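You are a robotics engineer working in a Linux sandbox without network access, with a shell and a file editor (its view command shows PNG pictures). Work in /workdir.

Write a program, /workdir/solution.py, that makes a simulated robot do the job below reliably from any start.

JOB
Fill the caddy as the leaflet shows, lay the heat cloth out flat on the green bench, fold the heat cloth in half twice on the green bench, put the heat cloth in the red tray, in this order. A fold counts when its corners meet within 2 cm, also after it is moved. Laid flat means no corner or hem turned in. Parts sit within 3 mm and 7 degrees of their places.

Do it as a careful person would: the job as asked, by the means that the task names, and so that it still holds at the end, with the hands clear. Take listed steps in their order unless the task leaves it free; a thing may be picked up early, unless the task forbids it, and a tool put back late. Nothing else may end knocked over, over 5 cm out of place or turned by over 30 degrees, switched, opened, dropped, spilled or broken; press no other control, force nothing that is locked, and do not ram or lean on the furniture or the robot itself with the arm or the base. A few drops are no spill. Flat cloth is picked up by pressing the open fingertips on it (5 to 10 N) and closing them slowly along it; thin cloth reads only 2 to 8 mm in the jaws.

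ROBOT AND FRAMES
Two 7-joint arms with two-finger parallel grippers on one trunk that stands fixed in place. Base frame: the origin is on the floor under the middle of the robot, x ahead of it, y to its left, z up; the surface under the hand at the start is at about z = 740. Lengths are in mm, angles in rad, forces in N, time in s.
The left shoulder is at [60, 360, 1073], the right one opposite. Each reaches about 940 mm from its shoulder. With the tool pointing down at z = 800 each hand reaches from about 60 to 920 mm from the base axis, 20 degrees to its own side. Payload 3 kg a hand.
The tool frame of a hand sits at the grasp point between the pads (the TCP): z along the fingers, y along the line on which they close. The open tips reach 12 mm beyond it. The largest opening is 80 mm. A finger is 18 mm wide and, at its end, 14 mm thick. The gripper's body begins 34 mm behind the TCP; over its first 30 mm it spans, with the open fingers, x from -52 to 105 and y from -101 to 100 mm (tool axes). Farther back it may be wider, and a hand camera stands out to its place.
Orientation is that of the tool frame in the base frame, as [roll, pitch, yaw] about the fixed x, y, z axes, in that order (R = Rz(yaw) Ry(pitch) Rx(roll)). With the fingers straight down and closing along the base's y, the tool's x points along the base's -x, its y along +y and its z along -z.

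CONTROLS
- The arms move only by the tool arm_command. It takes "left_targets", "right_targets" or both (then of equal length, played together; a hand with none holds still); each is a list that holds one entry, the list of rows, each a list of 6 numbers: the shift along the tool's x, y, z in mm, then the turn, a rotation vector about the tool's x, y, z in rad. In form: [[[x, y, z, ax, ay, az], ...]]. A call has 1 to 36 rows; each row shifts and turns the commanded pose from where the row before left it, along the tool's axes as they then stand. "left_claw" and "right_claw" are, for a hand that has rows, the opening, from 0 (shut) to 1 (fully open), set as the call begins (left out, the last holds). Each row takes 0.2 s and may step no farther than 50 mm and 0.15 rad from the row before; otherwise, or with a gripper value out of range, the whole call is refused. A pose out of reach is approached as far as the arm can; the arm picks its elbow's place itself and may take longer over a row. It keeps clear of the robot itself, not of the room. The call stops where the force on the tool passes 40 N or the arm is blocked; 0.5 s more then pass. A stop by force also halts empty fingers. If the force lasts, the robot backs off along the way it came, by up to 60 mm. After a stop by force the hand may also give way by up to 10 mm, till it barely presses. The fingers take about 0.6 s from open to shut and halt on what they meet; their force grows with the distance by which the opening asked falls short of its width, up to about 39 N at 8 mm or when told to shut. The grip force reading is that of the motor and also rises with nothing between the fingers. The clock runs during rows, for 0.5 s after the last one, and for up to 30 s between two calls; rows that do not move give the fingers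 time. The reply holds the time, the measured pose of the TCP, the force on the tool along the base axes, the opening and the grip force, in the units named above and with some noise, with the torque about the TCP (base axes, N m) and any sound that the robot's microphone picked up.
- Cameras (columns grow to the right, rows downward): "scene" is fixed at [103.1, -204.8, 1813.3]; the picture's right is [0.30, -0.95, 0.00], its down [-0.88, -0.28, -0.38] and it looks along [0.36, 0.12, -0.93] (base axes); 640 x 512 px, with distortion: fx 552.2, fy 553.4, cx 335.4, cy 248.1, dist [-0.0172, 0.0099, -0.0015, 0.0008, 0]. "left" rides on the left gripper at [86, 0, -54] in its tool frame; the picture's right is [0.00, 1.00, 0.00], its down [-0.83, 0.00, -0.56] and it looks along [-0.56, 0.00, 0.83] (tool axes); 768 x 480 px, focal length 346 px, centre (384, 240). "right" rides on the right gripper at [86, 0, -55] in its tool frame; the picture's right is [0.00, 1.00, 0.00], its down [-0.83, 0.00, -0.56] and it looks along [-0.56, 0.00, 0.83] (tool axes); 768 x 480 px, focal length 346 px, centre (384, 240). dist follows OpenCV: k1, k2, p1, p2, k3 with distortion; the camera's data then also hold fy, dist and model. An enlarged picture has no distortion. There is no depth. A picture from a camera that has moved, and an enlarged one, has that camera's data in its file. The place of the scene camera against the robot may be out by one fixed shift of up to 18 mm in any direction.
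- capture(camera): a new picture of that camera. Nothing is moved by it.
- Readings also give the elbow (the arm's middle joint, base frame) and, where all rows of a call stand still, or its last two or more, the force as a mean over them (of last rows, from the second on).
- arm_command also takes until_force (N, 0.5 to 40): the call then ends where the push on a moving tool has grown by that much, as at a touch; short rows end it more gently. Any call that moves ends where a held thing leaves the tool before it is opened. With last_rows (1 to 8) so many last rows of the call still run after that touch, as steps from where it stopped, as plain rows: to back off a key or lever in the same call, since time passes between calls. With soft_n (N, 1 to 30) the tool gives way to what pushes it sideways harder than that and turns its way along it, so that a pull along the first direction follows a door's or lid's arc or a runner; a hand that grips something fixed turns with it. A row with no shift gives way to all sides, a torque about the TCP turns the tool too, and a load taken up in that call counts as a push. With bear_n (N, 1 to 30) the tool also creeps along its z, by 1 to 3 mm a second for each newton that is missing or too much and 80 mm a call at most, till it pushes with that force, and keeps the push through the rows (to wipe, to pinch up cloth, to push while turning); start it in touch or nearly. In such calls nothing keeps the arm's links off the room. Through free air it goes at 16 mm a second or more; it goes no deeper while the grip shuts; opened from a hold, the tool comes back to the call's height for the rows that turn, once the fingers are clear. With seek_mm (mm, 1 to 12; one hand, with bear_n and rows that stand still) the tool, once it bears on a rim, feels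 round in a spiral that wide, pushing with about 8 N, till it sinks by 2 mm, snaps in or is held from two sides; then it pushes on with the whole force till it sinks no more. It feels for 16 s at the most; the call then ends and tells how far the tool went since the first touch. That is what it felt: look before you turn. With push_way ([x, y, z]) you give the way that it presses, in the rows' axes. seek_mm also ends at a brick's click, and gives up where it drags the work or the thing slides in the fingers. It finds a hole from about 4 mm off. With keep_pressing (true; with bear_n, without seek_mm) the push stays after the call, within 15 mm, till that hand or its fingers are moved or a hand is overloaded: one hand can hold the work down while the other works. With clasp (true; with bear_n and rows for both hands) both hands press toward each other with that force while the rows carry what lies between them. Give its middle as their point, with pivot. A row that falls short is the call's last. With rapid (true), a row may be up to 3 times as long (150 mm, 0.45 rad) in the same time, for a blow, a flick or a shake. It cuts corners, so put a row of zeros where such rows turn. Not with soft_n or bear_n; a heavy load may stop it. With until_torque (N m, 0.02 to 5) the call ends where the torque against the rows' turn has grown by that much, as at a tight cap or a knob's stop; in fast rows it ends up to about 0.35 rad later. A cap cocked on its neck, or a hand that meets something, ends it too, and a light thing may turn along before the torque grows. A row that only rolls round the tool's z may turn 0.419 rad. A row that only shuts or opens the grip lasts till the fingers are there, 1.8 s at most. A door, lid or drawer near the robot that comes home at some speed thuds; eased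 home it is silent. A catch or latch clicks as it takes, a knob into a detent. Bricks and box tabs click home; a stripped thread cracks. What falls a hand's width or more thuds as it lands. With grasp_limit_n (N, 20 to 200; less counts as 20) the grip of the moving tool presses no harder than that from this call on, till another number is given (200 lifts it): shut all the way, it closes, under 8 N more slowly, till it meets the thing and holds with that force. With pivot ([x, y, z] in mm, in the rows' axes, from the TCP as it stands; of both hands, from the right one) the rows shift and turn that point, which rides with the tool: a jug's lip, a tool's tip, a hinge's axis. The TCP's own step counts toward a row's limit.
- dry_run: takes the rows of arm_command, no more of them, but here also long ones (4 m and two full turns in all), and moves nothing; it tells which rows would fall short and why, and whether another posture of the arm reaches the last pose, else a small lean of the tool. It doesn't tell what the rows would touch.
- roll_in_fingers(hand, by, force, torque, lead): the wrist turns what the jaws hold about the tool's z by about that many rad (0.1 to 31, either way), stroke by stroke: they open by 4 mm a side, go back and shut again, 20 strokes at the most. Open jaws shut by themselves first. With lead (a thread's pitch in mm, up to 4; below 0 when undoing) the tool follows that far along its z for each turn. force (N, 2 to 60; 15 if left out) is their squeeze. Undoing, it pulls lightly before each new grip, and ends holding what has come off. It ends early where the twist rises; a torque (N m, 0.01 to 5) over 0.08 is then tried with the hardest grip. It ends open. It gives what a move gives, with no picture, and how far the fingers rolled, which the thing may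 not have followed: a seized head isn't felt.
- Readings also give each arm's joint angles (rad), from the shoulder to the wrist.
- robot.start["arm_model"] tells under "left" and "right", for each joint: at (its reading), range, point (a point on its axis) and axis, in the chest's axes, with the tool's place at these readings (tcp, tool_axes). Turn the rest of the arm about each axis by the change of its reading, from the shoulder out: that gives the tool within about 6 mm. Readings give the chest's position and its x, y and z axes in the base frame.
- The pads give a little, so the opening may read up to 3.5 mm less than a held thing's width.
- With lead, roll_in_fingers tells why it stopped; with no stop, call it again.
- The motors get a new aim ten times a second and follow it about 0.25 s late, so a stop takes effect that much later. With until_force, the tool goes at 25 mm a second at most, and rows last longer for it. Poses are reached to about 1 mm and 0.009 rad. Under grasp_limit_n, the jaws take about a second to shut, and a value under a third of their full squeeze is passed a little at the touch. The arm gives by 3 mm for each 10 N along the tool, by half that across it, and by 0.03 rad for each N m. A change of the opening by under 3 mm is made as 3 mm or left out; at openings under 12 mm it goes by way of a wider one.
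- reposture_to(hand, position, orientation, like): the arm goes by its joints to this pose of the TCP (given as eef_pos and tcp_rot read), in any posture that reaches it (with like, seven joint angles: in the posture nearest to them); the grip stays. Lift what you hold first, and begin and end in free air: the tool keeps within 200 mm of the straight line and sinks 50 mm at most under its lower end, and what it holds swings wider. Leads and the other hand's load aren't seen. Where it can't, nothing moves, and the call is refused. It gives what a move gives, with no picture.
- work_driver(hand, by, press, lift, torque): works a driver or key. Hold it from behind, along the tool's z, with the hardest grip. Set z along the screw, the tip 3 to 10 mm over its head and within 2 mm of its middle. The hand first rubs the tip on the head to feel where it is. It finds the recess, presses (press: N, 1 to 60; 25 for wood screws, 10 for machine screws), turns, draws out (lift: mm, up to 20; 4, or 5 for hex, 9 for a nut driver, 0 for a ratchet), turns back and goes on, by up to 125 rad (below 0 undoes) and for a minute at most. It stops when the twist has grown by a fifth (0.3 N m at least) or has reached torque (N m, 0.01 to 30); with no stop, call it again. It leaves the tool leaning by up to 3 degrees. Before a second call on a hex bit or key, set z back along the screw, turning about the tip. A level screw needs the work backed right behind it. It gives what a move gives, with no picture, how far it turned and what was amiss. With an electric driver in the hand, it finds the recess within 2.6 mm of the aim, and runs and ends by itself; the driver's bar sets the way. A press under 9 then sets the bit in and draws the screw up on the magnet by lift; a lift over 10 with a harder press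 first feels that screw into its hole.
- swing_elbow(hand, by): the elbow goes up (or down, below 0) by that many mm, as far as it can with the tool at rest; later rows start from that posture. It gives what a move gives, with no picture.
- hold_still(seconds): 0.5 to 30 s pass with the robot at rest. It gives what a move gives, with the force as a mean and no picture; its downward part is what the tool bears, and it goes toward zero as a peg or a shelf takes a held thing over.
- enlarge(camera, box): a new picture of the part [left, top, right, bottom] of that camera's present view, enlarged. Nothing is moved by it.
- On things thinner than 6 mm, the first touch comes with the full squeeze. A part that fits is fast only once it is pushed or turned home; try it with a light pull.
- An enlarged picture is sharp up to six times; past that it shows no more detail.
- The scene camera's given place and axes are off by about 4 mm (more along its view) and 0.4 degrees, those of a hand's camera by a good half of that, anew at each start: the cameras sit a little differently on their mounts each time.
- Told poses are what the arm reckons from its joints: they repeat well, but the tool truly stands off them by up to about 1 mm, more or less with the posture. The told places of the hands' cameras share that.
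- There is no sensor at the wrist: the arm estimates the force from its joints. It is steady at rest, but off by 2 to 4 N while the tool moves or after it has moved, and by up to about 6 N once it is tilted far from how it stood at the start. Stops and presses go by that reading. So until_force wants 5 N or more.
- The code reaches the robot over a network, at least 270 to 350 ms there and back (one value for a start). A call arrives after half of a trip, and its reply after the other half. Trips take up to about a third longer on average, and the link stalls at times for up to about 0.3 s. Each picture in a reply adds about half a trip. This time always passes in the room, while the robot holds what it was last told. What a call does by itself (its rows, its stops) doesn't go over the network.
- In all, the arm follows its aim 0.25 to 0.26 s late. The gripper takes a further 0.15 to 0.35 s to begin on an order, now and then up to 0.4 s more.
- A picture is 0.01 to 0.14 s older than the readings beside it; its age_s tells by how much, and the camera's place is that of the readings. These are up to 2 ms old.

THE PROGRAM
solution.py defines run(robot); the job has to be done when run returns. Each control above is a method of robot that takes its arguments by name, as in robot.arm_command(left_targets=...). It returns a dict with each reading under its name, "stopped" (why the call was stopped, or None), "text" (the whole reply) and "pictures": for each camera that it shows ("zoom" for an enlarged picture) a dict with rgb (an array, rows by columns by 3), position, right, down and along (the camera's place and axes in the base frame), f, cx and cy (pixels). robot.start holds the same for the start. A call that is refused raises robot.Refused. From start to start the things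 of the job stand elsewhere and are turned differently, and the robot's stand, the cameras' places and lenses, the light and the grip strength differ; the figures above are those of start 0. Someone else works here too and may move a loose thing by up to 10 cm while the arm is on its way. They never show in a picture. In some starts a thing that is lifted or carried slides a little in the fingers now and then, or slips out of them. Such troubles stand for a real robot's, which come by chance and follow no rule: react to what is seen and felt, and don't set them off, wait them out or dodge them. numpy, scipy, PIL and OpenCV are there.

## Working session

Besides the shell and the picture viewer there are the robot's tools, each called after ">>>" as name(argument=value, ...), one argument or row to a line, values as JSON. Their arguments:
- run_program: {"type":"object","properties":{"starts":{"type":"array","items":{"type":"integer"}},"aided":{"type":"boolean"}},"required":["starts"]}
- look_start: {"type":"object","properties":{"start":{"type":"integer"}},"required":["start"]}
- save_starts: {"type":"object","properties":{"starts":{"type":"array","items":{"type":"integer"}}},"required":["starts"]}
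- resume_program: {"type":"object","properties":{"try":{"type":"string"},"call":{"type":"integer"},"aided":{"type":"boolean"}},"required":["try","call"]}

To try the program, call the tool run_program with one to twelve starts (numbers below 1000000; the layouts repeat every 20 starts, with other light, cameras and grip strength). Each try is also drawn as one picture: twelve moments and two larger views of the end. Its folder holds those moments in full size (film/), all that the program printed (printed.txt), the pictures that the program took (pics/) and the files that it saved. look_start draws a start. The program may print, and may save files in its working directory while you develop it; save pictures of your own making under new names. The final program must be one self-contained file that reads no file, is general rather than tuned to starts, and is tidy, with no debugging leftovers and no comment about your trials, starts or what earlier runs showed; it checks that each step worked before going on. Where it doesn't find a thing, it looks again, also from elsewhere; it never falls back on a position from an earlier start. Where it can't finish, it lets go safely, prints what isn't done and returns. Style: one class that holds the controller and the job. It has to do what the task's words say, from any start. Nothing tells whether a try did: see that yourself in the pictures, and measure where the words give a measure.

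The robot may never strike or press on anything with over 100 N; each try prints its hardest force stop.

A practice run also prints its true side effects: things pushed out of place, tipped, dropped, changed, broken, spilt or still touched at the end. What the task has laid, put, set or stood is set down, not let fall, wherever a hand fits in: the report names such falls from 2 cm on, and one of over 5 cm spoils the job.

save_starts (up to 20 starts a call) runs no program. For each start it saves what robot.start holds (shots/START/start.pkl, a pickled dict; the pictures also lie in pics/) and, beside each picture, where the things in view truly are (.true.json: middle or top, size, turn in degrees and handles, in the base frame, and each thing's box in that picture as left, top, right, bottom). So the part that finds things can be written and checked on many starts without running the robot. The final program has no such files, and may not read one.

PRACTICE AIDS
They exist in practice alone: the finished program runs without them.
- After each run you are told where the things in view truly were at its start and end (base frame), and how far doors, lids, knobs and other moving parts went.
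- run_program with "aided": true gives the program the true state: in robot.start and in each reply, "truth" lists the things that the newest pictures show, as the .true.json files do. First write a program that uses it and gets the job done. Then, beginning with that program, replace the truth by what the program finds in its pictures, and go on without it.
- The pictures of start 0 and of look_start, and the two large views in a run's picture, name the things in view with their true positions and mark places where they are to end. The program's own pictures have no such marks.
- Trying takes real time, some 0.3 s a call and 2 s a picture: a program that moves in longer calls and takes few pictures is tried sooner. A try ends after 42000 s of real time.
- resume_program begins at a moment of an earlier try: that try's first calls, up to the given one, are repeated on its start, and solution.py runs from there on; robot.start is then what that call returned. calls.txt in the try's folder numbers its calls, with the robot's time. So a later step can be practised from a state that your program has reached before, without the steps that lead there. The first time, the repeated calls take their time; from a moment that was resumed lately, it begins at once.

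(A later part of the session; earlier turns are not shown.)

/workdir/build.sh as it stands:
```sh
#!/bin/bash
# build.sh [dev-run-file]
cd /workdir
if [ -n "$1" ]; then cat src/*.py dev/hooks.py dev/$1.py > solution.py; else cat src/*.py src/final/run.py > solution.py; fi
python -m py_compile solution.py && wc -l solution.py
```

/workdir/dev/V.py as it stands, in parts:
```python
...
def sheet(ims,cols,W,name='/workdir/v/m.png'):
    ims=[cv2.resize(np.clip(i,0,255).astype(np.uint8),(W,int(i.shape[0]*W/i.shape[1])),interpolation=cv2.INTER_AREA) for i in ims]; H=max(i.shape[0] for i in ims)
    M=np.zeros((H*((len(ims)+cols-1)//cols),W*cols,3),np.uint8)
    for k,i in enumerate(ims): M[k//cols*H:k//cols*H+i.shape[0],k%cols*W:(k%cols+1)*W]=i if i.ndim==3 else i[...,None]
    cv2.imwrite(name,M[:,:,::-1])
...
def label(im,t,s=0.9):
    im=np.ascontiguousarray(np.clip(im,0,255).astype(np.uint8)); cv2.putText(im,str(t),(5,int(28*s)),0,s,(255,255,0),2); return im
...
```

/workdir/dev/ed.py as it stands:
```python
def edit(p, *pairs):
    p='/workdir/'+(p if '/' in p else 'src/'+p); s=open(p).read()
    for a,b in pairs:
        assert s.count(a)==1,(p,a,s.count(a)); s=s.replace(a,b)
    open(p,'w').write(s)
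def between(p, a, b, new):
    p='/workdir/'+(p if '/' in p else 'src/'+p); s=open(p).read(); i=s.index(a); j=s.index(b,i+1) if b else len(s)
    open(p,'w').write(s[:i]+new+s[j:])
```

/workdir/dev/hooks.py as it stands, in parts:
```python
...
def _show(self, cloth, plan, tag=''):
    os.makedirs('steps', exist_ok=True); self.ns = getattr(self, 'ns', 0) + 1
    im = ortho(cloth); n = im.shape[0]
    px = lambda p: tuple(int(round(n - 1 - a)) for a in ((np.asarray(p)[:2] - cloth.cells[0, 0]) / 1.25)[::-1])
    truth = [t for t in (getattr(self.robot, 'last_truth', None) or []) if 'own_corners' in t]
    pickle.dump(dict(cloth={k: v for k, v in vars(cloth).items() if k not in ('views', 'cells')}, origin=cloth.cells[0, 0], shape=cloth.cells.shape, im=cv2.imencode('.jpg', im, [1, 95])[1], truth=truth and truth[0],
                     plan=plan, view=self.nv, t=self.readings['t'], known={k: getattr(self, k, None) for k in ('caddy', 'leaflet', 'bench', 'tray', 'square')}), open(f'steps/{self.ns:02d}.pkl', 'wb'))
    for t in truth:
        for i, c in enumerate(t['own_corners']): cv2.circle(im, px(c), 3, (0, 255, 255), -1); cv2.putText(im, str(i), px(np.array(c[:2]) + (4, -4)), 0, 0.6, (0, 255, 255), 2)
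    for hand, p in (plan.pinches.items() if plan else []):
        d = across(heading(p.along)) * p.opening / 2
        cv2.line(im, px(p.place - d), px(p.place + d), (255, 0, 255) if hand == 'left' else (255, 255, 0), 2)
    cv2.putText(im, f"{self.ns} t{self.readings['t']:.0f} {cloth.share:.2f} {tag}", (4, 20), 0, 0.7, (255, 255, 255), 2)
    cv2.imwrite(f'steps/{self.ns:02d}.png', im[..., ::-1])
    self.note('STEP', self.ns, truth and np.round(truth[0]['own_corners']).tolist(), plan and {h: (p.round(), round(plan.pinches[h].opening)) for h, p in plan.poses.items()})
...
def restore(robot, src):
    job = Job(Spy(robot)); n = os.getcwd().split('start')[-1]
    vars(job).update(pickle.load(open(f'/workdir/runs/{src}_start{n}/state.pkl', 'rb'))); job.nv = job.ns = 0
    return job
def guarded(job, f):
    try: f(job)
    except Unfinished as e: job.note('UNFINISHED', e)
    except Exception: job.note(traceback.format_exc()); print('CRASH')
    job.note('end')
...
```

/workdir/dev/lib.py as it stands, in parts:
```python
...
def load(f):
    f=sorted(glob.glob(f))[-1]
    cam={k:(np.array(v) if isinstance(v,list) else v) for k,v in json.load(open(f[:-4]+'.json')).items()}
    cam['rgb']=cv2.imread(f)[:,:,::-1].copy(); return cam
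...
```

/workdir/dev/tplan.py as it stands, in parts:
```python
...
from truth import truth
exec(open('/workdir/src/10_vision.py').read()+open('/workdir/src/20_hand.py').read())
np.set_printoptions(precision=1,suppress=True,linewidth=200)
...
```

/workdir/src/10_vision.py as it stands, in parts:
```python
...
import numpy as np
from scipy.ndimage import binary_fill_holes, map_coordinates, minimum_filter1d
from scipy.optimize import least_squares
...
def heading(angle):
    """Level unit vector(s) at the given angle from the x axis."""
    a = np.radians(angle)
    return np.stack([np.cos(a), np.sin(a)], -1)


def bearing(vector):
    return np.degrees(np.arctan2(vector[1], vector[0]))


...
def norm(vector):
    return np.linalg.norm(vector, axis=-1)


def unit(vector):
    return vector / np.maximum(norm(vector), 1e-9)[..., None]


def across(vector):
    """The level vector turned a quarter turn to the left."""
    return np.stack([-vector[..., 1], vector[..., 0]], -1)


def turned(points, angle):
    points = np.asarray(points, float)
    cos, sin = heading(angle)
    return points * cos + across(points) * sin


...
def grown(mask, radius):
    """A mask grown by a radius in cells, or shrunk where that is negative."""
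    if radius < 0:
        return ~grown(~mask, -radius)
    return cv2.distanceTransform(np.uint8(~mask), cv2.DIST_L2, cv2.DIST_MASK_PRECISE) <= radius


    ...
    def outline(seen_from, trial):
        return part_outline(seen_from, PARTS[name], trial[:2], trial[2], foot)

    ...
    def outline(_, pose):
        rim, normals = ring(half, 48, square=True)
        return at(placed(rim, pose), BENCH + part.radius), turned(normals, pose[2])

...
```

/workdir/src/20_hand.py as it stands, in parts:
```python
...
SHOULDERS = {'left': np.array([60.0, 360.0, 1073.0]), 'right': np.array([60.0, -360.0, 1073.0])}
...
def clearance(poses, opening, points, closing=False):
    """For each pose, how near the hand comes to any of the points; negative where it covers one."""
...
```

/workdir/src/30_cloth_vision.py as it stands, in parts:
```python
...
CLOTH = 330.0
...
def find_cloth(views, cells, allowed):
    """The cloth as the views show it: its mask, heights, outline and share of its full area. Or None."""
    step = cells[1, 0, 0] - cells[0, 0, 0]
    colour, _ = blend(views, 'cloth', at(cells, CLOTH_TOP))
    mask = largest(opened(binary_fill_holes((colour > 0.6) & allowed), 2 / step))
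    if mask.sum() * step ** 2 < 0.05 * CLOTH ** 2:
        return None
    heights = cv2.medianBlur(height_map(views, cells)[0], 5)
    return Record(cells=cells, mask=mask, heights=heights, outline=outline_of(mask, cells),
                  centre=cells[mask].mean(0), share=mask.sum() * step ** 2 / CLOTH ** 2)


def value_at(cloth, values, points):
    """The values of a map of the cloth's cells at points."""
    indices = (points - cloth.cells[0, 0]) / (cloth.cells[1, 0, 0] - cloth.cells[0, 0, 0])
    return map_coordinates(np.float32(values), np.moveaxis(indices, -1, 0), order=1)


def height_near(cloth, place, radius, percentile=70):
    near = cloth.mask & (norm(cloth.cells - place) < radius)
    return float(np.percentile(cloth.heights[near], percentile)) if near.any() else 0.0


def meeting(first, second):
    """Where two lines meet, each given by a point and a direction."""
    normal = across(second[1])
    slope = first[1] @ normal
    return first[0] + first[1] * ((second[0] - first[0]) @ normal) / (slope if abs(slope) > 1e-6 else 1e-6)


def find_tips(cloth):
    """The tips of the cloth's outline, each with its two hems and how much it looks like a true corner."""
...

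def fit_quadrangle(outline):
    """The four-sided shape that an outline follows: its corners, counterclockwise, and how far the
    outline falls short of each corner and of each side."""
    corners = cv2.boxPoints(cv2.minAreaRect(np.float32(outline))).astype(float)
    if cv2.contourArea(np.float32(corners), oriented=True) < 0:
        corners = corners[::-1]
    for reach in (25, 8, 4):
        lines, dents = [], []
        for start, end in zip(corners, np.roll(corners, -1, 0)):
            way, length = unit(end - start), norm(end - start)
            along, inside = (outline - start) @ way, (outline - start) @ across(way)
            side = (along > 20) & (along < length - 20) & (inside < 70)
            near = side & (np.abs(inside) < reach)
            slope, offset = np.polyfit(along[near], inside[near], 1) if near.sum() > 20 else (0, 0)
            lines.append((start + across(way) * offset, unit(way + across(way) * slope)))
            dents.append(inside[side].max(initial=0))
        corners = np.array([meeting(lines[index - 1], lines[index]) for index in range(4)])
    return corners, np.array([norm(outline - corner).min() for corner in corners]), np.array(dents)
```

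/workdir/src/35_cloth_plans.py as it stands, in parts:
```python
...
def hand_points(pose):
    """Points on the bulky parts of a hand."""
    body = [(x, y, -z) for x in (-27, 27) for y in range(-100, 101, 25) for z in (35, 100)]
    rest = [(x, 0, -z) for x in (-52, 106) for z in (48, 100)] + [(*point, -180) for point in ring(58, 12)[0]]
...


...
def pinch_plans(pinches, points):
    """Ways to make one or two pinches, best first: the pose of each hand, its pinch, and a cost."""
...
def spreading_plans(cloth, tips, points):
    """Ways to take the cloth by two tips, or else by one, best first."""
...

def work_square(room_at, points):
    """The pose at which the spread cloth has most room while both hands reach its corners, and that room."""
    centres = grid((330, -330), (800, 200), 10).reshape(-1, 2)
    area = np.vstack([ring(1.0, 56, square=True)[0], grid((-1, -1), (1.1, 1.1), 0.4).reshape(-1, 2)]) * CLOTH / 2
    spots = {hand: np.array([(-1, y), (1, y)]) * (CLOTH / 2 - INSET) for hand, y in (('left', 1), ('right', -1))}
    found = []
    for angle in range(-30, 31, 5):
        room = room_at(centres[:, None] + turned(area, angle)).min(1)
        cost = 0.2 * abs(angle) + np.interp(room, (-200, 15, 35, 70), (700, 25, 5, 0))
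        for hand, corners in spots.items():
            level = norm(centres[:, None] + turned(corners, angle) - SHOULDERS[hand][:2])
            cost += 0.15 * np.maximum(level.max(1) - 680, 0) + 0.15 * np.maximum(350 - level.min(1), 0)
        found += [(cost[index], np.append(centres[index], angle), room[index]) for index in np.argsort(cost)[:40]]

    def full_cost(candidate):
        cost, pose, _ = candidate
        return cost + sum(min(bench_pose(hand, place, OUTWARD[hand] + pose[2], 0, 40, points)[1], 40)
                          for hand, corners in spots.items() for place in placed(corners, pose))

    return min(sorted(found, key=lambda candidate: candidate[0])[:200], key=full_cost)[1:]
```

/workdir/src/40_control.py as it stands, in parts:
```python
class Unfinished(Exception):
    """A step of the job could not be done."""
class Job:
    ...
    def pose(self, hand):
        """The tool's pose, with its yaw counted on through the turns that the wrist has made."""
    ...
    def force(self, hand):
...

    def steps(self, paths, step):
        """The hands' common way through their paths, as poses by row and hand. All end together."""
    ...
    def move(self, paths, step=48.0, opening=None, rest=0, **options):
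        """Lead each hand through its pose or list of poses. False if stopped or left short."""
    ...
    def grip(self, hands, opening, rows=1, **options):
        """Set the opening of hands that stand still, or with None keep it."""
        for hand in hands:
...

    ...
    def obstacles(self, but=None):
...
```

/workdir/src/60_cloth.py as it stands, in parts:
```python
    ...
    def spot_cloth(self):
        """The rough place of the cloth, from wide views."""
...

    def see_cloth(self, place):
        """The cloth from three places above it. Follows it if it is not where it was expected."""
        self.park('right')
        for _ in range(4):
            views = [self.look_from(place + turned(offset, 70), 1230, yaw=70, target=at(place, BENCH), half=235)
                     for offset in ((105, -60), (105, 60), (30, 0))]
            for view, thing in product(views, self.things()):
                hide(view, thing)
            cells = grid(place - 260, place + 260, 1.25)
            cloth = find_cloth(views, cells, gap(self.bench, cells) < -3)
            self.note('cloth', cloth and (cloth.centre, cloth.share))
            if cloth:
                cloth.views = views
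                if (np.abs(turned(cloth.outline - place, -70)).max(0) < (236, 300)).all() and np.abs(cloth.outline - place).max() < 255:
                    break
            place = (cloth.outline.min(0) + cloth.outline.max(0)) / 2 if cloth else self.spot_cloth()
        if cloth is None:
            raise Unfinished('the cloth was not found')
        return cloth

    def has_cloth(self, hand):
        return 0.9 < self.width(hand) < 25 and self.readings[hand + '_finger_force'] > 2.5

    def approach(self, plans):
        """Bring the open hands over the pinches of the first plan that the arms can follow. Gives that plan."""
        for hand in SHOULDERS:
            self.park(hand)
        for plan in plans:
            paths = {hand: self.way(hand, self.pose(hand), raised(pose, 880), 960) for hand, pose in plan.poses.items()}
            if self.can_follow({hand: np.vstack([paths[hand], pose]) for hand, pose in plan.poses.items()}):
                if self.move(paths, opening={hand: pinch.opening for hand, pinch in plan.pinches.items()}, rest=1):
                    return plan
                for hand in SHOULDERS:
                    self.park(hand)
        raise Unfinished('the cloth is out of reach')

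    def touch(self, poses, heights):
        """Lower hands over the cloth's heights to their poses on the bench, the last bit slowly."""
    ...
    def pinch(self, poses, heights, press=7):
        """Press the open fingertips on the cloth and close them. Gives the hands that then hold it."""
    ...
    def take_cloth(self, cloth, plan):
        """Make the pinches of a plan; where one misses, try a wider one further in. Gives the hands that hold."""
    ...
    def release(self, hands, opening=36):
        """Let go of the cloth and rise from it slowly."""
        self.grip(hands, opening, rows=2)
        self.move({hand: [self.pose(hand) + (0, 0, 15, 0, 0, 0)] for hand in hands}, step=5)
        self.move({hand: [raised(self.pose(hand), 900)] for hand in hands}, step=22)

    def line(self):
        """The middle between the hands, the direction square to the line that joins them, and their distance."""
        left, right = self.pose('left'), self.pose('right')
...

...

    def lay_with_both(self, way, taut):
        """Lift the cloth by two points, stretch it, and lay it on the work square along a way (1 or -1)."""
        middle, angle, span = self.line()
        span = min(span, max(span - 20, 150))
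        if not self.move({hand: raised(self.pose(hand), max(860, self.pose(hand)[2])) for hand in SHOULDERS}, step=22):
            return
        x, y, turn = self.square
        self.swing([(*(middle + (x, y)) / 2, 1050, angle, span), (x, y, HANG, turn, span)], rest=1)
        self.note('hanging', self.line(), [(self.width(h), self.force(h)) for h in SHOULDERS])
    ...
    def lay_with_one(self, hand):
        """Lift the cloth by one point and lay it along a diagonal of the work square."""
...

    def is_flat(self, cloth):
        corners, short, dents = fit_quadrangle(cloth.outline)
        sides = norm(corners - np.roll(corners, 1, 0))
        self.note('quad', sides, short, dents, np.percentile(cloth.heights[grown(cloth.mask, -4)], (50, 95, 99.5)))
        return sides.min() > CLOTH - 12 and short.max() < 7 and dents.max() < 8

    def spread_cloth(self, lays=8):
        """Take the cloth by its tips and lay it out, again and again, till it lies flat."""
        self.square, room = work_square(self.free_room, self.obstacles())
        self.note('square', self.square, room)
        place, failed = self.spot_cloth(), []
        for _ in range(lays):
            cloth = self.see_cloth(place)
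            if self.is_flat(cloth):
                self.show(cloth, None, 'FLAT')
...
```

```bash
cd /workdir && cat dev/S.py dev/V.py dev/pstat.py dev/ed.py; ls runs | tail -50; python dev/S.py '036_*' 200
```

```text
import sys,glob,cv2,numpy as np,os
# S.py RUNGLOB [W] : one row of step pictures per run
runs=sorted(glob.glob('/workdir/runs/'+sys.argv[1]),key=lambda r:(r.split('/')[-1][:3],int(r.split('start')[-1]))); W=int(sys.argv[2]) if len(sys.argv)>2 else 240
sl=eval('slice(%s)'%sys.argv[3]) if len(sys.argv)>3 else slice(None)
rows=[]
C=int(os.environ.get('C',0))
for r in runs:
    ims=[cv2.resize(cv2.imread(f),(W,W),interpolation=cv2.INTER_AREA) for f in sorted(glob.glob(r+'/steps/*.png'))[sl]]
    if ims: cv2.putText(ims[0],r.split('start')[-1],(4,W-6),0,0.7,(0,255,255),2); rows.append(ims)
if C: flat=sum(rows,[]); rows=[flat[i:i+C] for i in range(0,len(flat),C)]
M=np.zeros((W*len(rows),W*max(map(len,rows)),3),np.uint8)
for i,ims in enumerate(rows): M[i*W:(i+1)*W,:W*len(ims)]=np.hstack(ims)
cv2.imwrite('/workdir/v/m.png',M)
import sys,glob,pickle,time,os
sys.path.insert(0,'/workdir/dev')
for _f in sorted(glob.glob('/workdir/src/[123]*.py')): exec(open(_f).read())
np.set_printoptions(precision=2,suppress=True,linewidth=200)
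def rundir(r): return sorted(glob.glob(f'/workdir/runs/{r}'))[-1] if glob.glob(f'/workdir/runs/{r}') else sorted(glob.glob(f'/workdir/runs/{r}*'))[-1]
def vload(r,n):
    d=pickle.load(open(f'{rundir(r)}/views/{n:03d}.pkl','rb')); p,A=d['told']
    v=make_view(dict(rgb=cv2.imdecode(d['png'],1),position=p,right=A[:,0],down=A[:,1],along=A[:,2],f=d['focal'],cx=d['centre'][0]+.5,cy=d['centre'][1]+.5),(d['pose'][:3],orientation(d['pose'])),d['width'])
    v.cast=d['cast']; mount(v,d['err']); v.d=d; v.n=n; return v
def nviews(r): return len(glob.glob(f'{rundir(r)}/views/*.pkl'))
def sheet(ims,cols,W,name='/workdir/v/m.png'):
    ims=[cv2.resize(np.clip(i,0,255).astype(np.uint8),(W,int(i.shape[0]*W/i.shape[1])),interpolation=cv2.INTER_AREA) for i in ims]; H=max(i.shape[0] for i in ims)
    M=np.zeros((H*((len(ims)+cols-1)//cols),W*cols,3),np.uint8)
    for k,i in enumerate(ims): M[k//cols*H:k//cols*H+i.shape[0],k%cols*W:(k%cols+1)*W]=i if i.ndim==3 else i[...,None]
    cv2.imwrite(name,M[:,:,::-1])
def dots(im,px,col=(255,255,0),r=1):
    for p in np.reshape(px,(-1,2)): cv2.circle(im,(int(round(p[0])),int(round(p[1]))),r,col,-1)
    return im
def label(im,t,s=0.9):
    im=np.ascontiguousarray(np.clip(im,0,255).astype(np.uint8)); cv2.putText(im,str(t),(5,int(28*s)),0,s,(255,255,0),2); return im
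if __name__=='__main__':
    r=sys.argv[1]; ns=eval(f'list(range(1,{nviews(r)}+1))[{sys.argv[2]}]') if ':' in sys.argv[2] else [int(a) for a in sys.argv[2:]]
    V=[vload(r,n) for n in ns]; sheet([label(v.rgb,f"{v.n} t{v.d['t']:.0f}") for v in V],int(os.environ.get('C',3)),int(os.environ.get('W',480)))
import sys,glob,re,collections
st=collections.defaultdict(list)
for r in sorted(glob.glob('/workdir/runs/'+sys.argv[1])):
    kinds=None; step=0
    for l in open(r+'/log.txt'):
        if ' STEP ' in l: step=int(l.split()[2])
        if ' kinds ' in l: kinds=eval(l[l.index('{'):].replace('np.str_',''))
        if ' pressed ' in l: pr={p[0]:p for p in eval(l[l.index(' [')+1:])}
        if ' pinch [' in l:
            for h,z,w,g in eval(l[l.index(' [')+1:]): st[kinds[h]].append((r[-3:],step,h[0],pr[h][1],z,w,g,pr[h][3][0]))
for k,v in sorted(st.items()):
    print(k,sum(x[5]>0.9 and x[6]>2.5 for x in v),'/',len(v))
    if len(sys.argv)>2:
        print('   ',' | '.join(f"{x[0]}.{x[1]}{x[2]} {x[3]-752:.1f}>{x[4]-752:.1f} w{x[5]} g{x[6]:.0f}" for x in v))
def edit(p, *pairs):
    p='/workdir/'+(p if '/' in p else 'src/'+p); s=open(p).read()
    for a,b in pairs:
        assert s.count(a)==1,(p,a,s.count(a)); s=s.replace(a,b)
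    open(p,'w').write(s)
def between(p, a, b, new):
    p='/workdir/'+(p if '/' in p else 'src/'+p); s=open(p).read(); i=s.index(a); j=s.index(b,i+1) if b else len(s)
    open(p,'w').write(s[:i]+new+s[j:])
030_start3
031_start1
031_start11
031_start12
031_start13
031_start2
031_start3
031_start4
031_start5
031_start6
031_start7
031_start8
031_start9
032_start40
032_start41
032_start47
032_start56
033_start0
033_start10
033_start14
033_start15
033_start16
033_start17
033_start18
033_start19
033_start23
033_start3
033_start4
033_start6
034_start10
034_start16
034_start17
035_start0
036_start101
036_start102
036_start103
036_start104
036_start105
036_start106
036_start107
036_start108
036_start109
036_start110
036_start111
036_start112
037_start0
038_start0
039_start0
040_start0
041_start0
```

```bash
cd /workdir && cat >> src/30_cloth_vision.py <<'EOF'


def find_flaws(cloth):
    """Where the cloth falls short of a full square, likeliest first.

    Each flaw has its place on the outline, the way out from there, and how far the cloth is missing.
    Where a hem is turned in, the outline does not tell which of two it is, so both are given.
    """
    half, tree = CLOTH / 2 + 1, KDTree(cloth.outline)
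    border = np.vstack([turned(np.linspace((1, -1), (1, 1), 32, endpoint=False), turn) for turn in range(0, 360, 90)])
    fits = []
    for angle in range(90):
        low, high = np.percentile(turned(cloth.outline, -angle), (2, 98), axis=0)
        for centre in product(*zip(low + half, high - half)):
            points = turned(border * half + centre, angle)
            depths, nearest = tree.query(points)
            fits.append((np.exp(-(depths / 5) ** 2).mean(), angle, points, depths, nearest))
    best, best_angle = max(fits, key=lambda fit: fit[0])[:2]
    flaws = []
    for score, angle, points, depths, nearest in fits:
        if angle != best_angle or score < 0.8 * best:
            continue
        order = np.roll(np.arange(len(border)), -depths.argmin())
        runs, count = label((depths > 5)[order] & (value_at(cloth, cloth.mask, points) < 0.5)[order])
        for run in (order[runs == number + 1] for number in range(count)):
            weights = np.cumsum(depths[run] ** 3)
            index = run[np.searchsorted(weights, weights[-1] / 2)]
            hem = np.diff(cloth.outline[(nearest[index] + np.array([8, -8])) % len(cloth.outline)], axis=0)[0]
            if depths[run].max() > 7:
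                flaws.append(Record(place=cloth.outline[nearest[index]], way=unit(across(hem)), depth=depths[index],
                                    worth=score * depths[run].max() ** 0.25))
    return sorted(flaws, key=lambda flaw: -flaw.worth)
EOF
cat > /tmp/e.py <<'EOF'
exec(open('/workdir/dev/ed.py').read())
edit('10_vision.py',("binary_fill_holes, map_coordinates","binary_fill_holes, label, map_coordinates"))
edit('35_cloth_plans.py',("def work_square(", '''def stroke_plans(cloth, flaw, points):
    """Ways to stroke outward over a flaw, best first; if it can, the other hand pins the cloth meanwhile."""
    start, end = flaw.place - flaw.way * (flaw.depth + 26), flaw.place + flaw.way * (flaw.depth + 14)
    inside = cloth.cells[grown(cloth.mask, -20)]
    plans = []
    for distance in (170, 220, None):
        spots = [end] + ([inside[norm(inside - start + flaw.way * distance).argmin()]] if distance else [])
        tips = [Record(place=spot, along=bearing(flaw.way * side), opening=0, roll=0.0, kind='stroke')
                for spot, side in zip(spots, (-1, 1))]
        for plan in pinch_plans(tips, points)[:3]:
            plan.hand, *others = plan.poses
            plan.stroke = np.r_[end - start, 0, 0, 0, 0]
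            plan.poses[plan.hand] = plan.poses[plan.hand] - plan.stroke + (0, 0, 2.4, 0, 0, 0)
            plan.cost += 0 if distance else 100
            if all(clearance(plan.poses[plan.hand], 0, hand_points(plan.poses[other]))[0] > 20 for other in others):
                plans.append(plan)
    return sorted(plans, key=lambda plan: plan.cost)


def work_square('''))
edit('60_cloth.py',
("""            if cloth:
                cloth.views = views
                if (np.abs(turned(cloth.outline - place, -70)).max(0) < (236, 300)).all() and np.abs(cloth.outline - place).max() < 255:
                    break
            place = (cloth.outline.min(0) + cloth.outline.max(0)) / 2 if cloth else self.spot_cloth()
""","""            if cloth is None:
                place = self.spot_cloth()
                continue
            cloth.views = views
            middle = (cloth.outline.min(0) + cloth.outline.max(0)) / 2
            if norm(middle - place) < 20 or norm(cloth.outline - place).max() < 250:
                break
            place = middle
"""),
("""        raise Unfinished('the cloth is out of reach')
""","""        return None
"""),
("that the arms can follow. Gives that plan.","that the arms can follow, and give it."),
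("""        self.grip(hands, opening, rows=2)
        self.move({hand: [self.pose(hand) + (0, 0, 15, 0, 0, 0)] for hand in hands}, step=5)
""","""        self.grip(hands, opening, rows=2)
        self.rise(hands)

    def rise(self, hands):
        self.move({hand: [self.pose(hand) + (0, 0, 15, 0, 0, 0)] for hand in hands}, step=5)
"""),
("def lay_with_both(self, way, taut):","def lay_with_both(self, way):"))
between('60_cloth.py',"    def spread_cloth(",None,'''    def stroke(self, cloth, flaw):
        """Stroke outward over a flaw with shut fingers. That opens what is turned in on top."""
        plan = self.approach(stroke_plans(cloth, flaw, self.obstacles()))
        if plan is None:
            return
        self.show(cloth, plan, f'stroke {flaw.depth:.0f}')
        if self.touch(plan.poses, dict.fromkeys(plan.poses, 4)):
            self.note('pinned', [(h, self.pose(h)[2].round(1), self.force(h)) for h in plan.poses])
            self.move({plan.hand: self.pose(plan.hand) + plan.stroke}, step=6)
            self.note('stroked', [(h, self.pose(h)[2].round(1), self.force(h)) for h in plan.poses])
        self.rise(plan.poses)

    def relay(self, cloth, flip, missed):
        """Take the cloth by its tips and lay it out, turned over if asked. False if a pinch missed."""
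        tips = find_tips(cloth)
        for tip in tips:
            tip.likeness *= 0.5 ** sum(norm(tip.place - spot) < 45 for spot in missed)
        plan = self.approach(spreading_plans(cloth, tips, self.obstacles()))
        if plan is None:
            raise Unfinished('the cloth is out of reach')
        self.show(cloth, plan, ('FLIP ' if flip else '') + ' '.join(p.kind[:2] for h, p in sorted(plan.pinches.items())))
        hands = self.take_cloth(cloth, plan)
        if len(hands) < len(plan.poses) and len(missed) < 4:
            missed += [pinch.place for hand, pinch in plan.pinches.items() if hand not in hands]
            self.release(list(plan.poses))
            return False
        if len(hands) == 2:
            middle, angle, _ = self.line()
            self.lay_with_both(1 if ((middle - cloth.centre) @ heading(angle) > 0) != flip else -1)
        for hand in filter(self.has_cloth, SHOULDERS):
            self.lay_with_one(hand)
        return True

    def spread_cloth(self, rounds=30):
        """Lay the cloth out and stroke it smooth till it lies flat.

        What stroking does not open is turned in underneath; then the cloth is laid the other side up.
        """
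        self.square, room = work_square(self.free_room, self.obstacles())
        self.note('square', self.square, room)
        place, missed, stroked = self.spot_cloth(), [], []
        for _ in range(rounds):
            cloth = self.see_cloth(place)
            place, flaws = cloth.centre, find_flaws(cloth)
            self.note('flaws', [(f.place.round(), round(f.depth)) for f in flaws])
            if self.is_flat(cloth) or not flaws:
                self.show(cloth, None, 'FLAT')
                return cloth
            nearly = cloth.share > 0.8 and flaws[0].depth < 75
            fresh = [flaw for flaw in flaws if not any(
                norm(flaw.place - old.place) < 30 and flaw.depth > 0.7 * old.depth for old in stroked)]
            if nearly and fresh and len(stroked) < 8:
                stroked.append(fresh[0])
                self.stroke(cloth, fresh[0])
            elif self.relay(cloth, nearly, missed):
                place, missed, stroked = self.square[:2], [], []
        self.show(self.see_cloth(place), None)
        raise Unfinished('the cloth could not be laid flat')
''')
edit('dev/hooks.py',("""    cv2.putText(im, f"{self.ns} t""","""    if hasattr(plan, 'stroke'):
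        cv2.arrowedLine(im, px(plan.poses[plan.hand]), px(plan.poses[plan.hand] + plan.stroke), (255, 0, 255) if plan.hand == 'left' else (255, 255, 0), 2)
        for h, p in plan.pinches.items(): cv2.circle(im, px(p.place), 6, (255, 0, 255) if h == 'left' else (255, 255, 0), 1)
    cv2.putText(im, f"{self.ns} t"""))
EOF
python /tmp/e.py
sed -i 's/def label(/def caption(/; s/\[label(/[caption(/' dev/V.py
cat > dev/steps.py <<'EOF'
exec(open('/workdir/dev/V.py').read().split("if __name__")[0])
def sload(f):
    d=pickle.load(open(f,'rb')); c=Record(**d['cloth']); n=d['shape']
    c.cells=d['origin']+np.stack(np.meshgrid(np.arange(n[0]),np.arange(n[1]),indexing='ij'),-1)*1.25
    c.im=cv2.imdecode(d['im'],1); c.d=d
    c.px=lambda p: tuple(int(round(n[0]-1-a)) for a in ((np.asarray(p)[:2]-d['origin'])/1.25)[::-1])
    return c
EOF
cat > dev/tflaw.py <<'EOF'
exec(open('/workdir/dev/steps.py').read())
ims=[]
for f in sorted(sum((glob.glob(f'/workdir/runs/{g}/steps/*.pkl') for g in sys.argv[1:]),[])):
    c=sload(f)
    if c.share<0.8: continue
    t=time.time(); fl=find_flaws(c); im=c.im.copy()
    for k,w in enumerate(fl): cv2.arrowedLine(im,c.px(w.place-w.way*(w.depth+26)),c.px(w.place+w.way*(w.depth+14)),(255,255,0) if k==0 else (255,0,255),2)
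    ims.append(caption(im,f.split('/')[3][:3]+'_'+f.split('start')[1][:-4].replace('/steps/','.')+f' {c.share:.2f} '+' '.join(f'{w.depth:.0f}' for w in fl),0.6))
print(len(ims),time.time()-t); sheet(ims[:20],5,320)
EOF
python dev/tflaw.py '03[5-9]_*' '04*'
```

```text
26 0.04635810852050781
```

View /workdir/v/m.png

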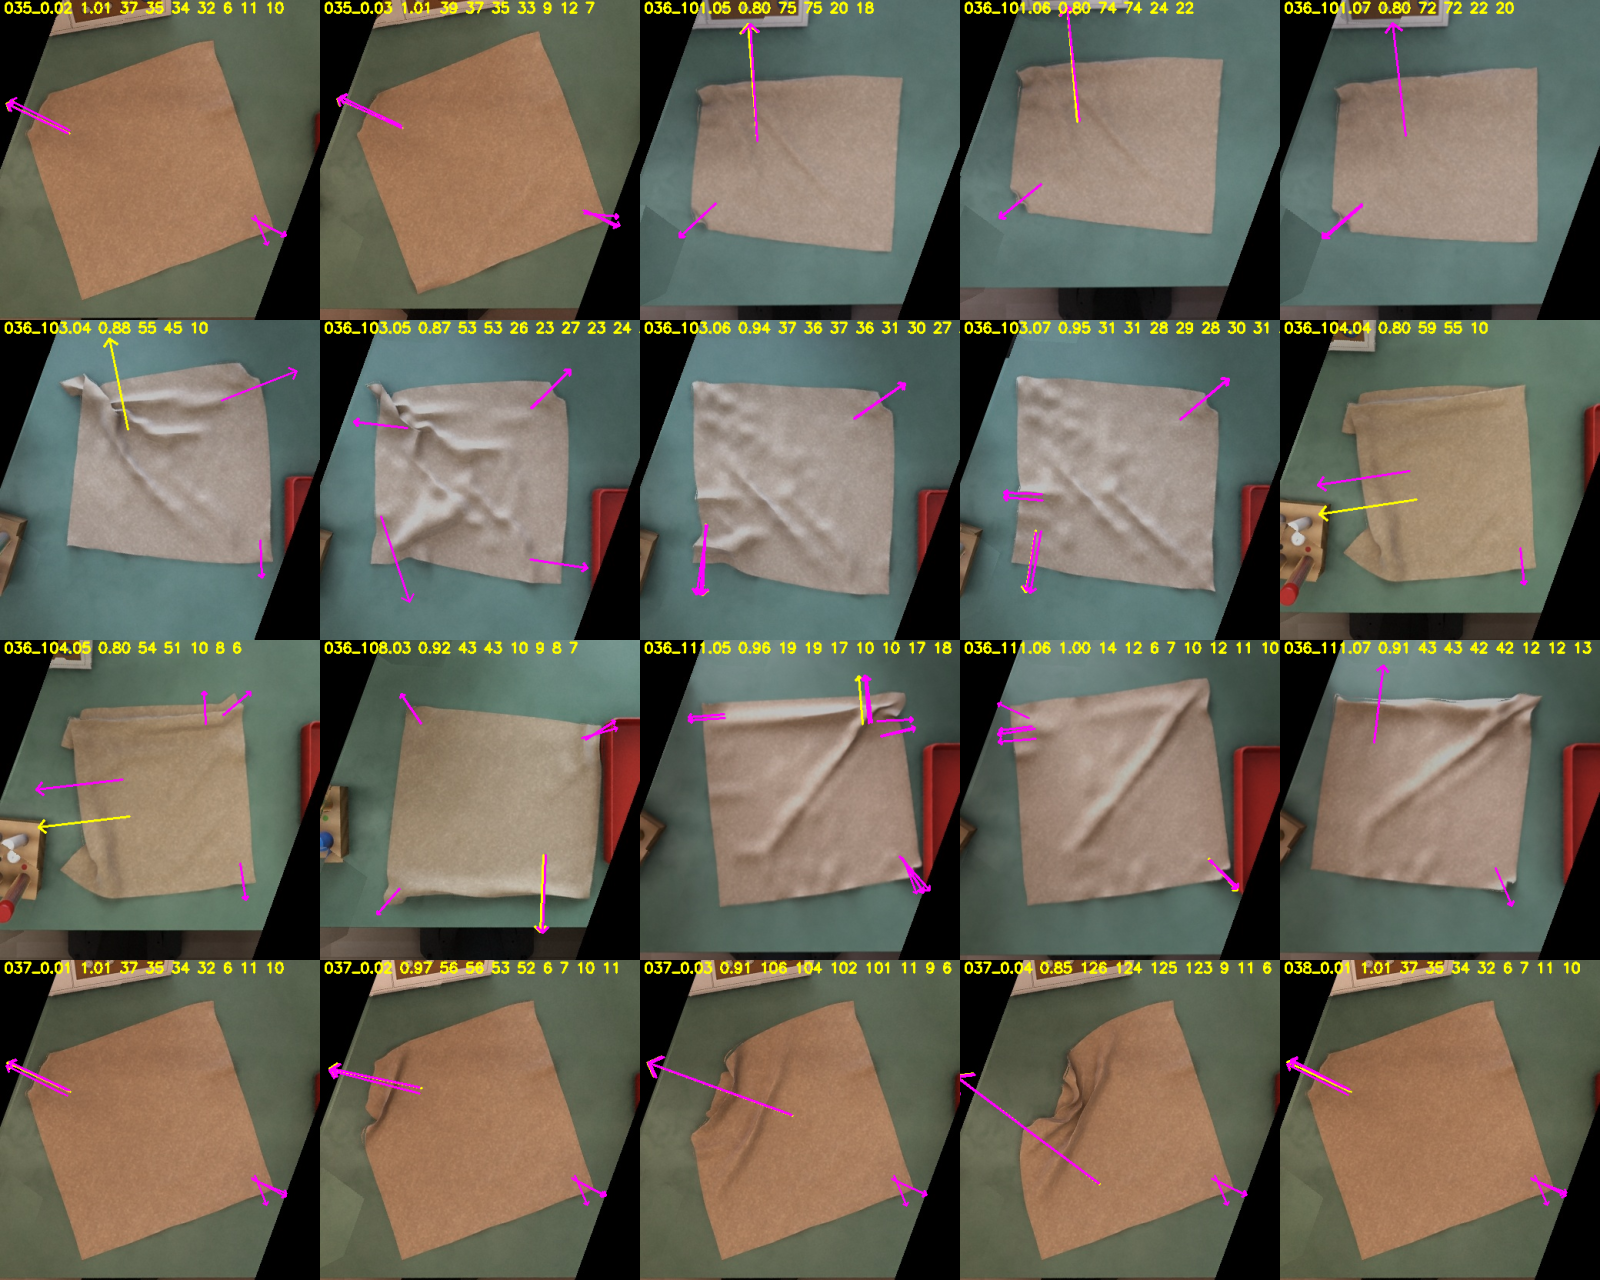

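```bash
cd /workdir && cat > /tmp/e.py <<'EOF'
exec(open('/workdir/dev/ed.py').read())
edit('10_vision.py',("binary_fill_holes, label, map_coordinates","binary_fill_holes, map_coordinates"))
between('30_cloth_vision.py',"def fit_quadrangle(",None,'''def fit_quadrangle(outline):
    """The corners, counterclockwise, of the four-sided shape that an outline follows."""
    corners = cv2.boxPoints(cv2.minAreaRect(np.float32(outline))).astype(float)
    if cv2.contourArea(np.float32(corners), oriented=True) < 0:
        corners = corners[::-1]
    for reach in (25, 8, 4):
        lines = []
        for start, end in zip(corners, np.roll(corners, -1, 0)):
            way, length = unit(end - start), norm(end - start)
            along, inside = (outline - start) @ way, (outline - start) @ across(way)
            near = (along > 20) & (along < length - 20) & (np.abs(inside) < reach)
            slope, offset = np.polyfit(along[near], inside[near], 1) if near.sum() > 20 else (0, 0)
            lines.append((start + across(way) * offset, unit(way + across(way) * slope)))
        corners = np.array([meeting(lines[index - 1], lines[index]) for index in range(4)])
    return corners


def find_flaws(cloth):
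    """Where the cloth falls short of a full square, likeliest first.

    Each flaw has its place on the outline, the way out from there, and how far the cloth is missing.
    Where a hem is turned in, the outline does not tell which of two it is, so both are given.
    """
    outline, tree = cloth.outline, KDTree(cloth.outline)
    corners = fit_quadrangle(outline)
    sides = np.roll(corners, -1, 0) - corners
    lacks = np.maximum(CLOTH + 3 - norm(sides), 0)
    shares = np.linspace(0.15, 0.85, 15)[:, None]
    flaws = []
    for index, (corner, side) in enumerate(zip(corners, sides)):
        hem = corner + side * shares - across(unit(side)) * np.interp(shares, (0, 1), lacks[[index - 1, index - 3]])
        for points, limit in ((corner[None], 8), (hem, 13)):
            depths, nearest = tree.query(points)
            depths *= value_at(cloth, cloth.mask, points) < 0.5
            if depths.max() > limit:
                weights = np.cumsum(depths ** 3)
                middle = np.searchsorted(weights, weights[-1] / 2)
                place = outline[nearest[middle]]
                way = unit(unit(points[middle] - place) + 0.5 * unit(points.mean(0) - corners.mean(0)))
                flaws.append(Record(place=place, way=way, depth=depths[middle],
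                                    height=height_near(cloth, place - way * 8, 20)))
    return sorted(flaws, key=lambda flaw: -flaw.depth * min(flaw.height + 1, 8))
''')
between('60_cloth.py',"    def is_flat(","    def stroke(","")
edit('60_cloth.py',("if self.is_flat(cloth) or not flaws:","if not flaws:"),("flaws[0].depth < 75","max(flaw.depth for flaw in flaws) < 75"),("round(f.depth)) for","round(f.depth), round(f.height, 1)) for"))
EOF
python /tmp/e.py; sed -i "s/f'{w.depth:.0f}'/f'{w.depth:.0f}h{w.height:.0f}'/; s/ims\[:20\],5,320/ims[:28],7,260/" dev/tflaw.py; python dev/tflaw.py '03[5-9]_*' '04*'; python - <<'EOF'
import pickle
print(pickle.load(open('/workdir/runs/041_start0/steps/01.pkl','rb'))['truth'])
EOF
```

```text
26 0.007920980453491211
{'name': 'heat cloth', 'centre': [507.0, -90.0, 741.0], 'corners': [[320.0, 43.0, 754.0], [382.0, -286.0, 741.0], [669.0, -225.0, 751.0], [617.0, 99.0, 741.0]], 'top_z': 757.0, 'own_corners': [[594.0, 96.0, 747.0], [655.0, -218.0, 743.0], [382.0, -286.0, 741.0], [320.0, 43.0, 754.0]], 'lies_open': 0.91}
```

View /workdir/v/m.png

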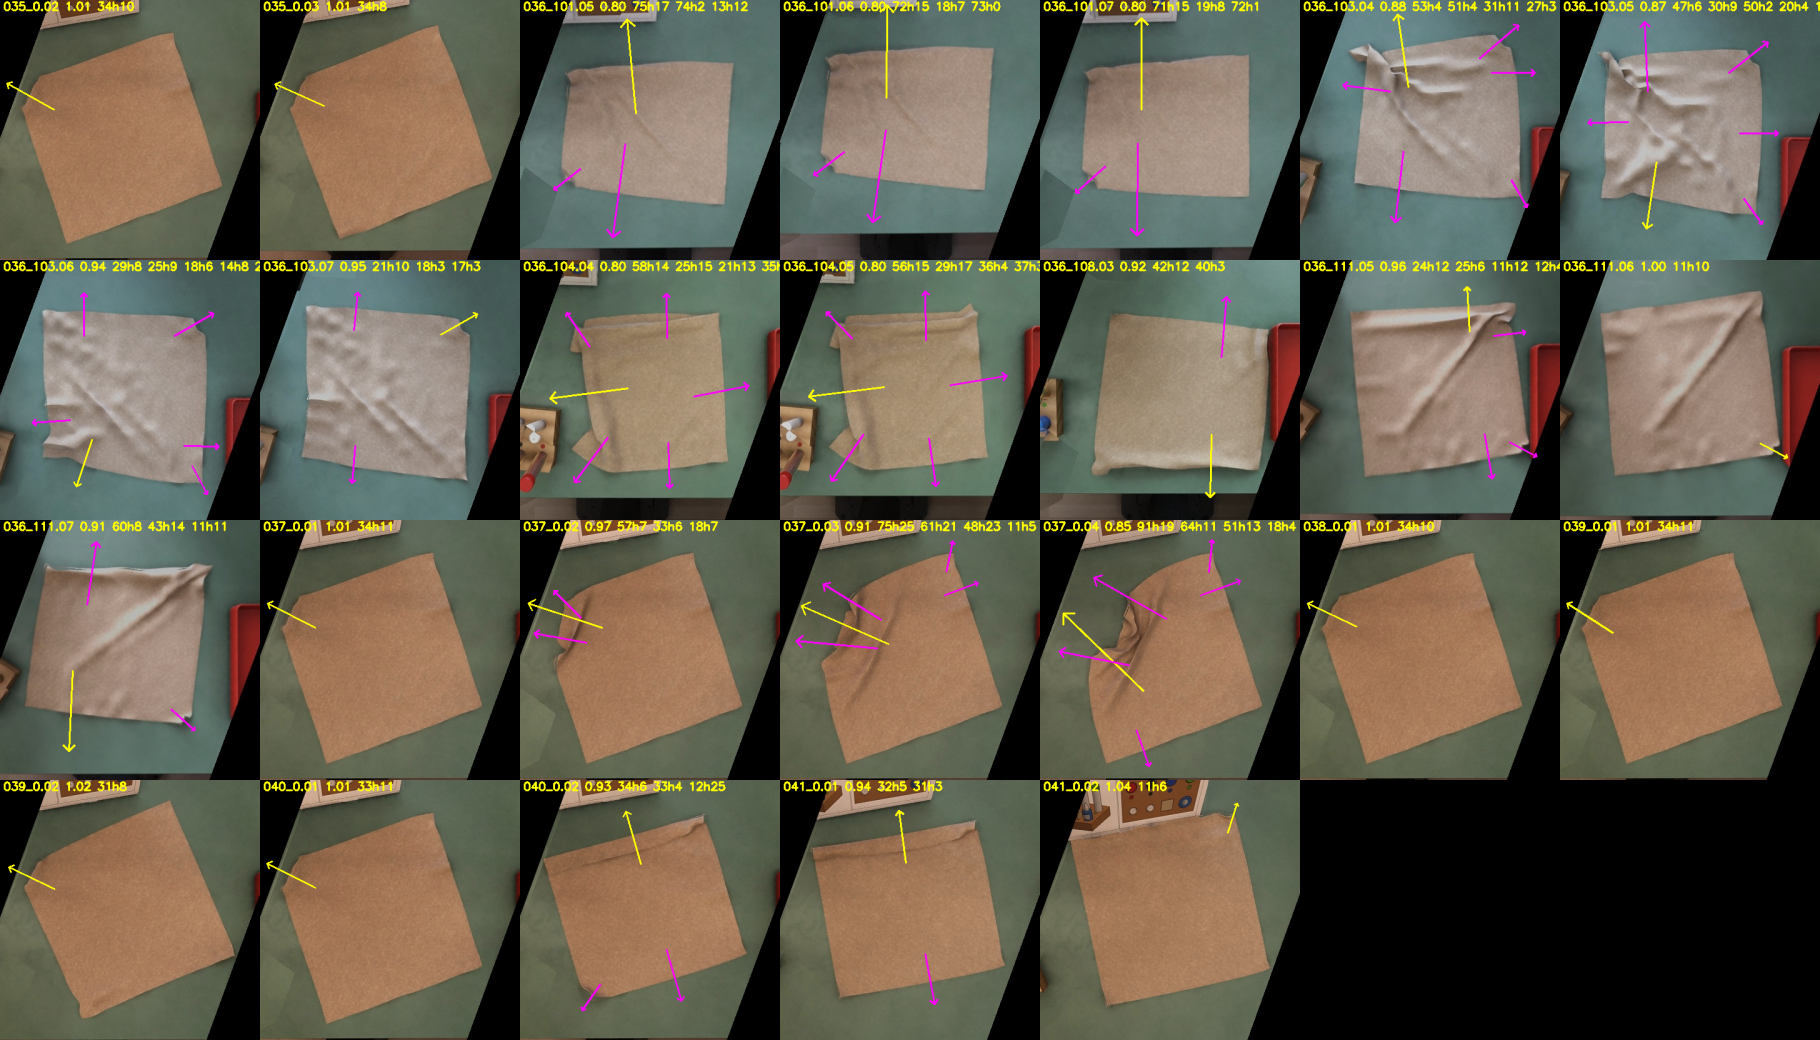

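```bash
cd /workdir && cat > dev/run_resume.py <<'EOF'
def run(robot): guarded(restore(robot, '035'), lambda job: job.spread_cloth(7))
EOF
./build.sh run_resume
```

```text
1733 solution.py
```

>>> resume_program(
  try="035_start0",
  call=176,
  aided=true,
)

```text
start 0: the program ran to its end; ended at 670 s after 129 calls; force stops 0; side effects: none; picture: runs/042_start0/film.png
truly, at the start (base frame, mm): wooden caddy middle [434.0, 250.0, 757.0], turned 25.0 degrees; green stringer tube middle [587.0, 342.0, 797.0], turned -82.0 degrees; red stringer tube middle [608.0, 216.0, 797.0], turned -75.0 degrees; blue stringer tube middle [428.0, 53.0, 797.0], turned -102.0 degrees; black stringer tube middle [591.0, 126.0, 797.0], turned -124.0 degrees; short candle middle [283.0, 350.0, 779.0], turned -97.0 degrees; short candle middle [257.0, 141.0, 779.0], turned -62.0 degrees; candle block middle [532.0, 37.0, 765.0], turned -132.0 degrees; glue bottle middle [347.0, -111.0, 784.0], turned 85.0 degrees; heat cloth middle [491.0, -115.0, 759.0], its own corners [[451.0, -11.0, 741.0], [424.0, -156.0, 753.0], [492.0, -268.0, 753.0], [606.0, -71.0, 741.0]], 37% lying open; green bench top [570.0, -107.0, 740.0], turned 90.0 degrees; kit tray top [440.0, -485.0, 744.0], turned -90.0 degrees; red tray middle [440.0, -485.0, 755.0], turned -90.0 degrees; leaflet middle [771.0, 85.0, 873.0], turned -80.0 degrees
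truly, at the end (base frame, mm): wooden caddy middle [433.0, 248.0, 757.0], turned 25.0 degrees; green stringer tube middle [478.0, 300.0, 805.0], turned -82.0 degrees; red stringer tube middle [365.0, 247.0, 805.0], turned -75.0 degrees; blue stringer tube middle [441.0, 282.0, 805.0], turned -103.0 degrees; black stringer tube middle [402.0, 265.0, 805.0], turned -124.0 degrees; short candle middle [391.0, 198.0, 787.0], turned -127.0 degrees; short candle middle [428.0, 215.0, 787.0], turned -65.0 degrees; candle block middle [463.0, 232.0, 773.0], turned -154.0 degrees; glue bottle middle [499.0, 249.0, 792.0], turned 88.0 degrees; heat cloth middle [513.0, -93.0, 741.0], its own corners [[614.0, 113.0, 744.0], [725.0, -186.0, 741.0], [415.0, -304.0, 743.0], [314.0, -2.0, 772.0]], 98% lying open; green bench top [570.0, -107.0, 740.0], turned 90.0 degrees; kit tray top [440.0, -485.0, 744.0], turned -90.0 degrees; red tray middle [440.0, -485.0, 755.0], turned -90.0 degrees; leaflet middle [771.0, 85.0, 873.0], turned -80.0 degrees
```

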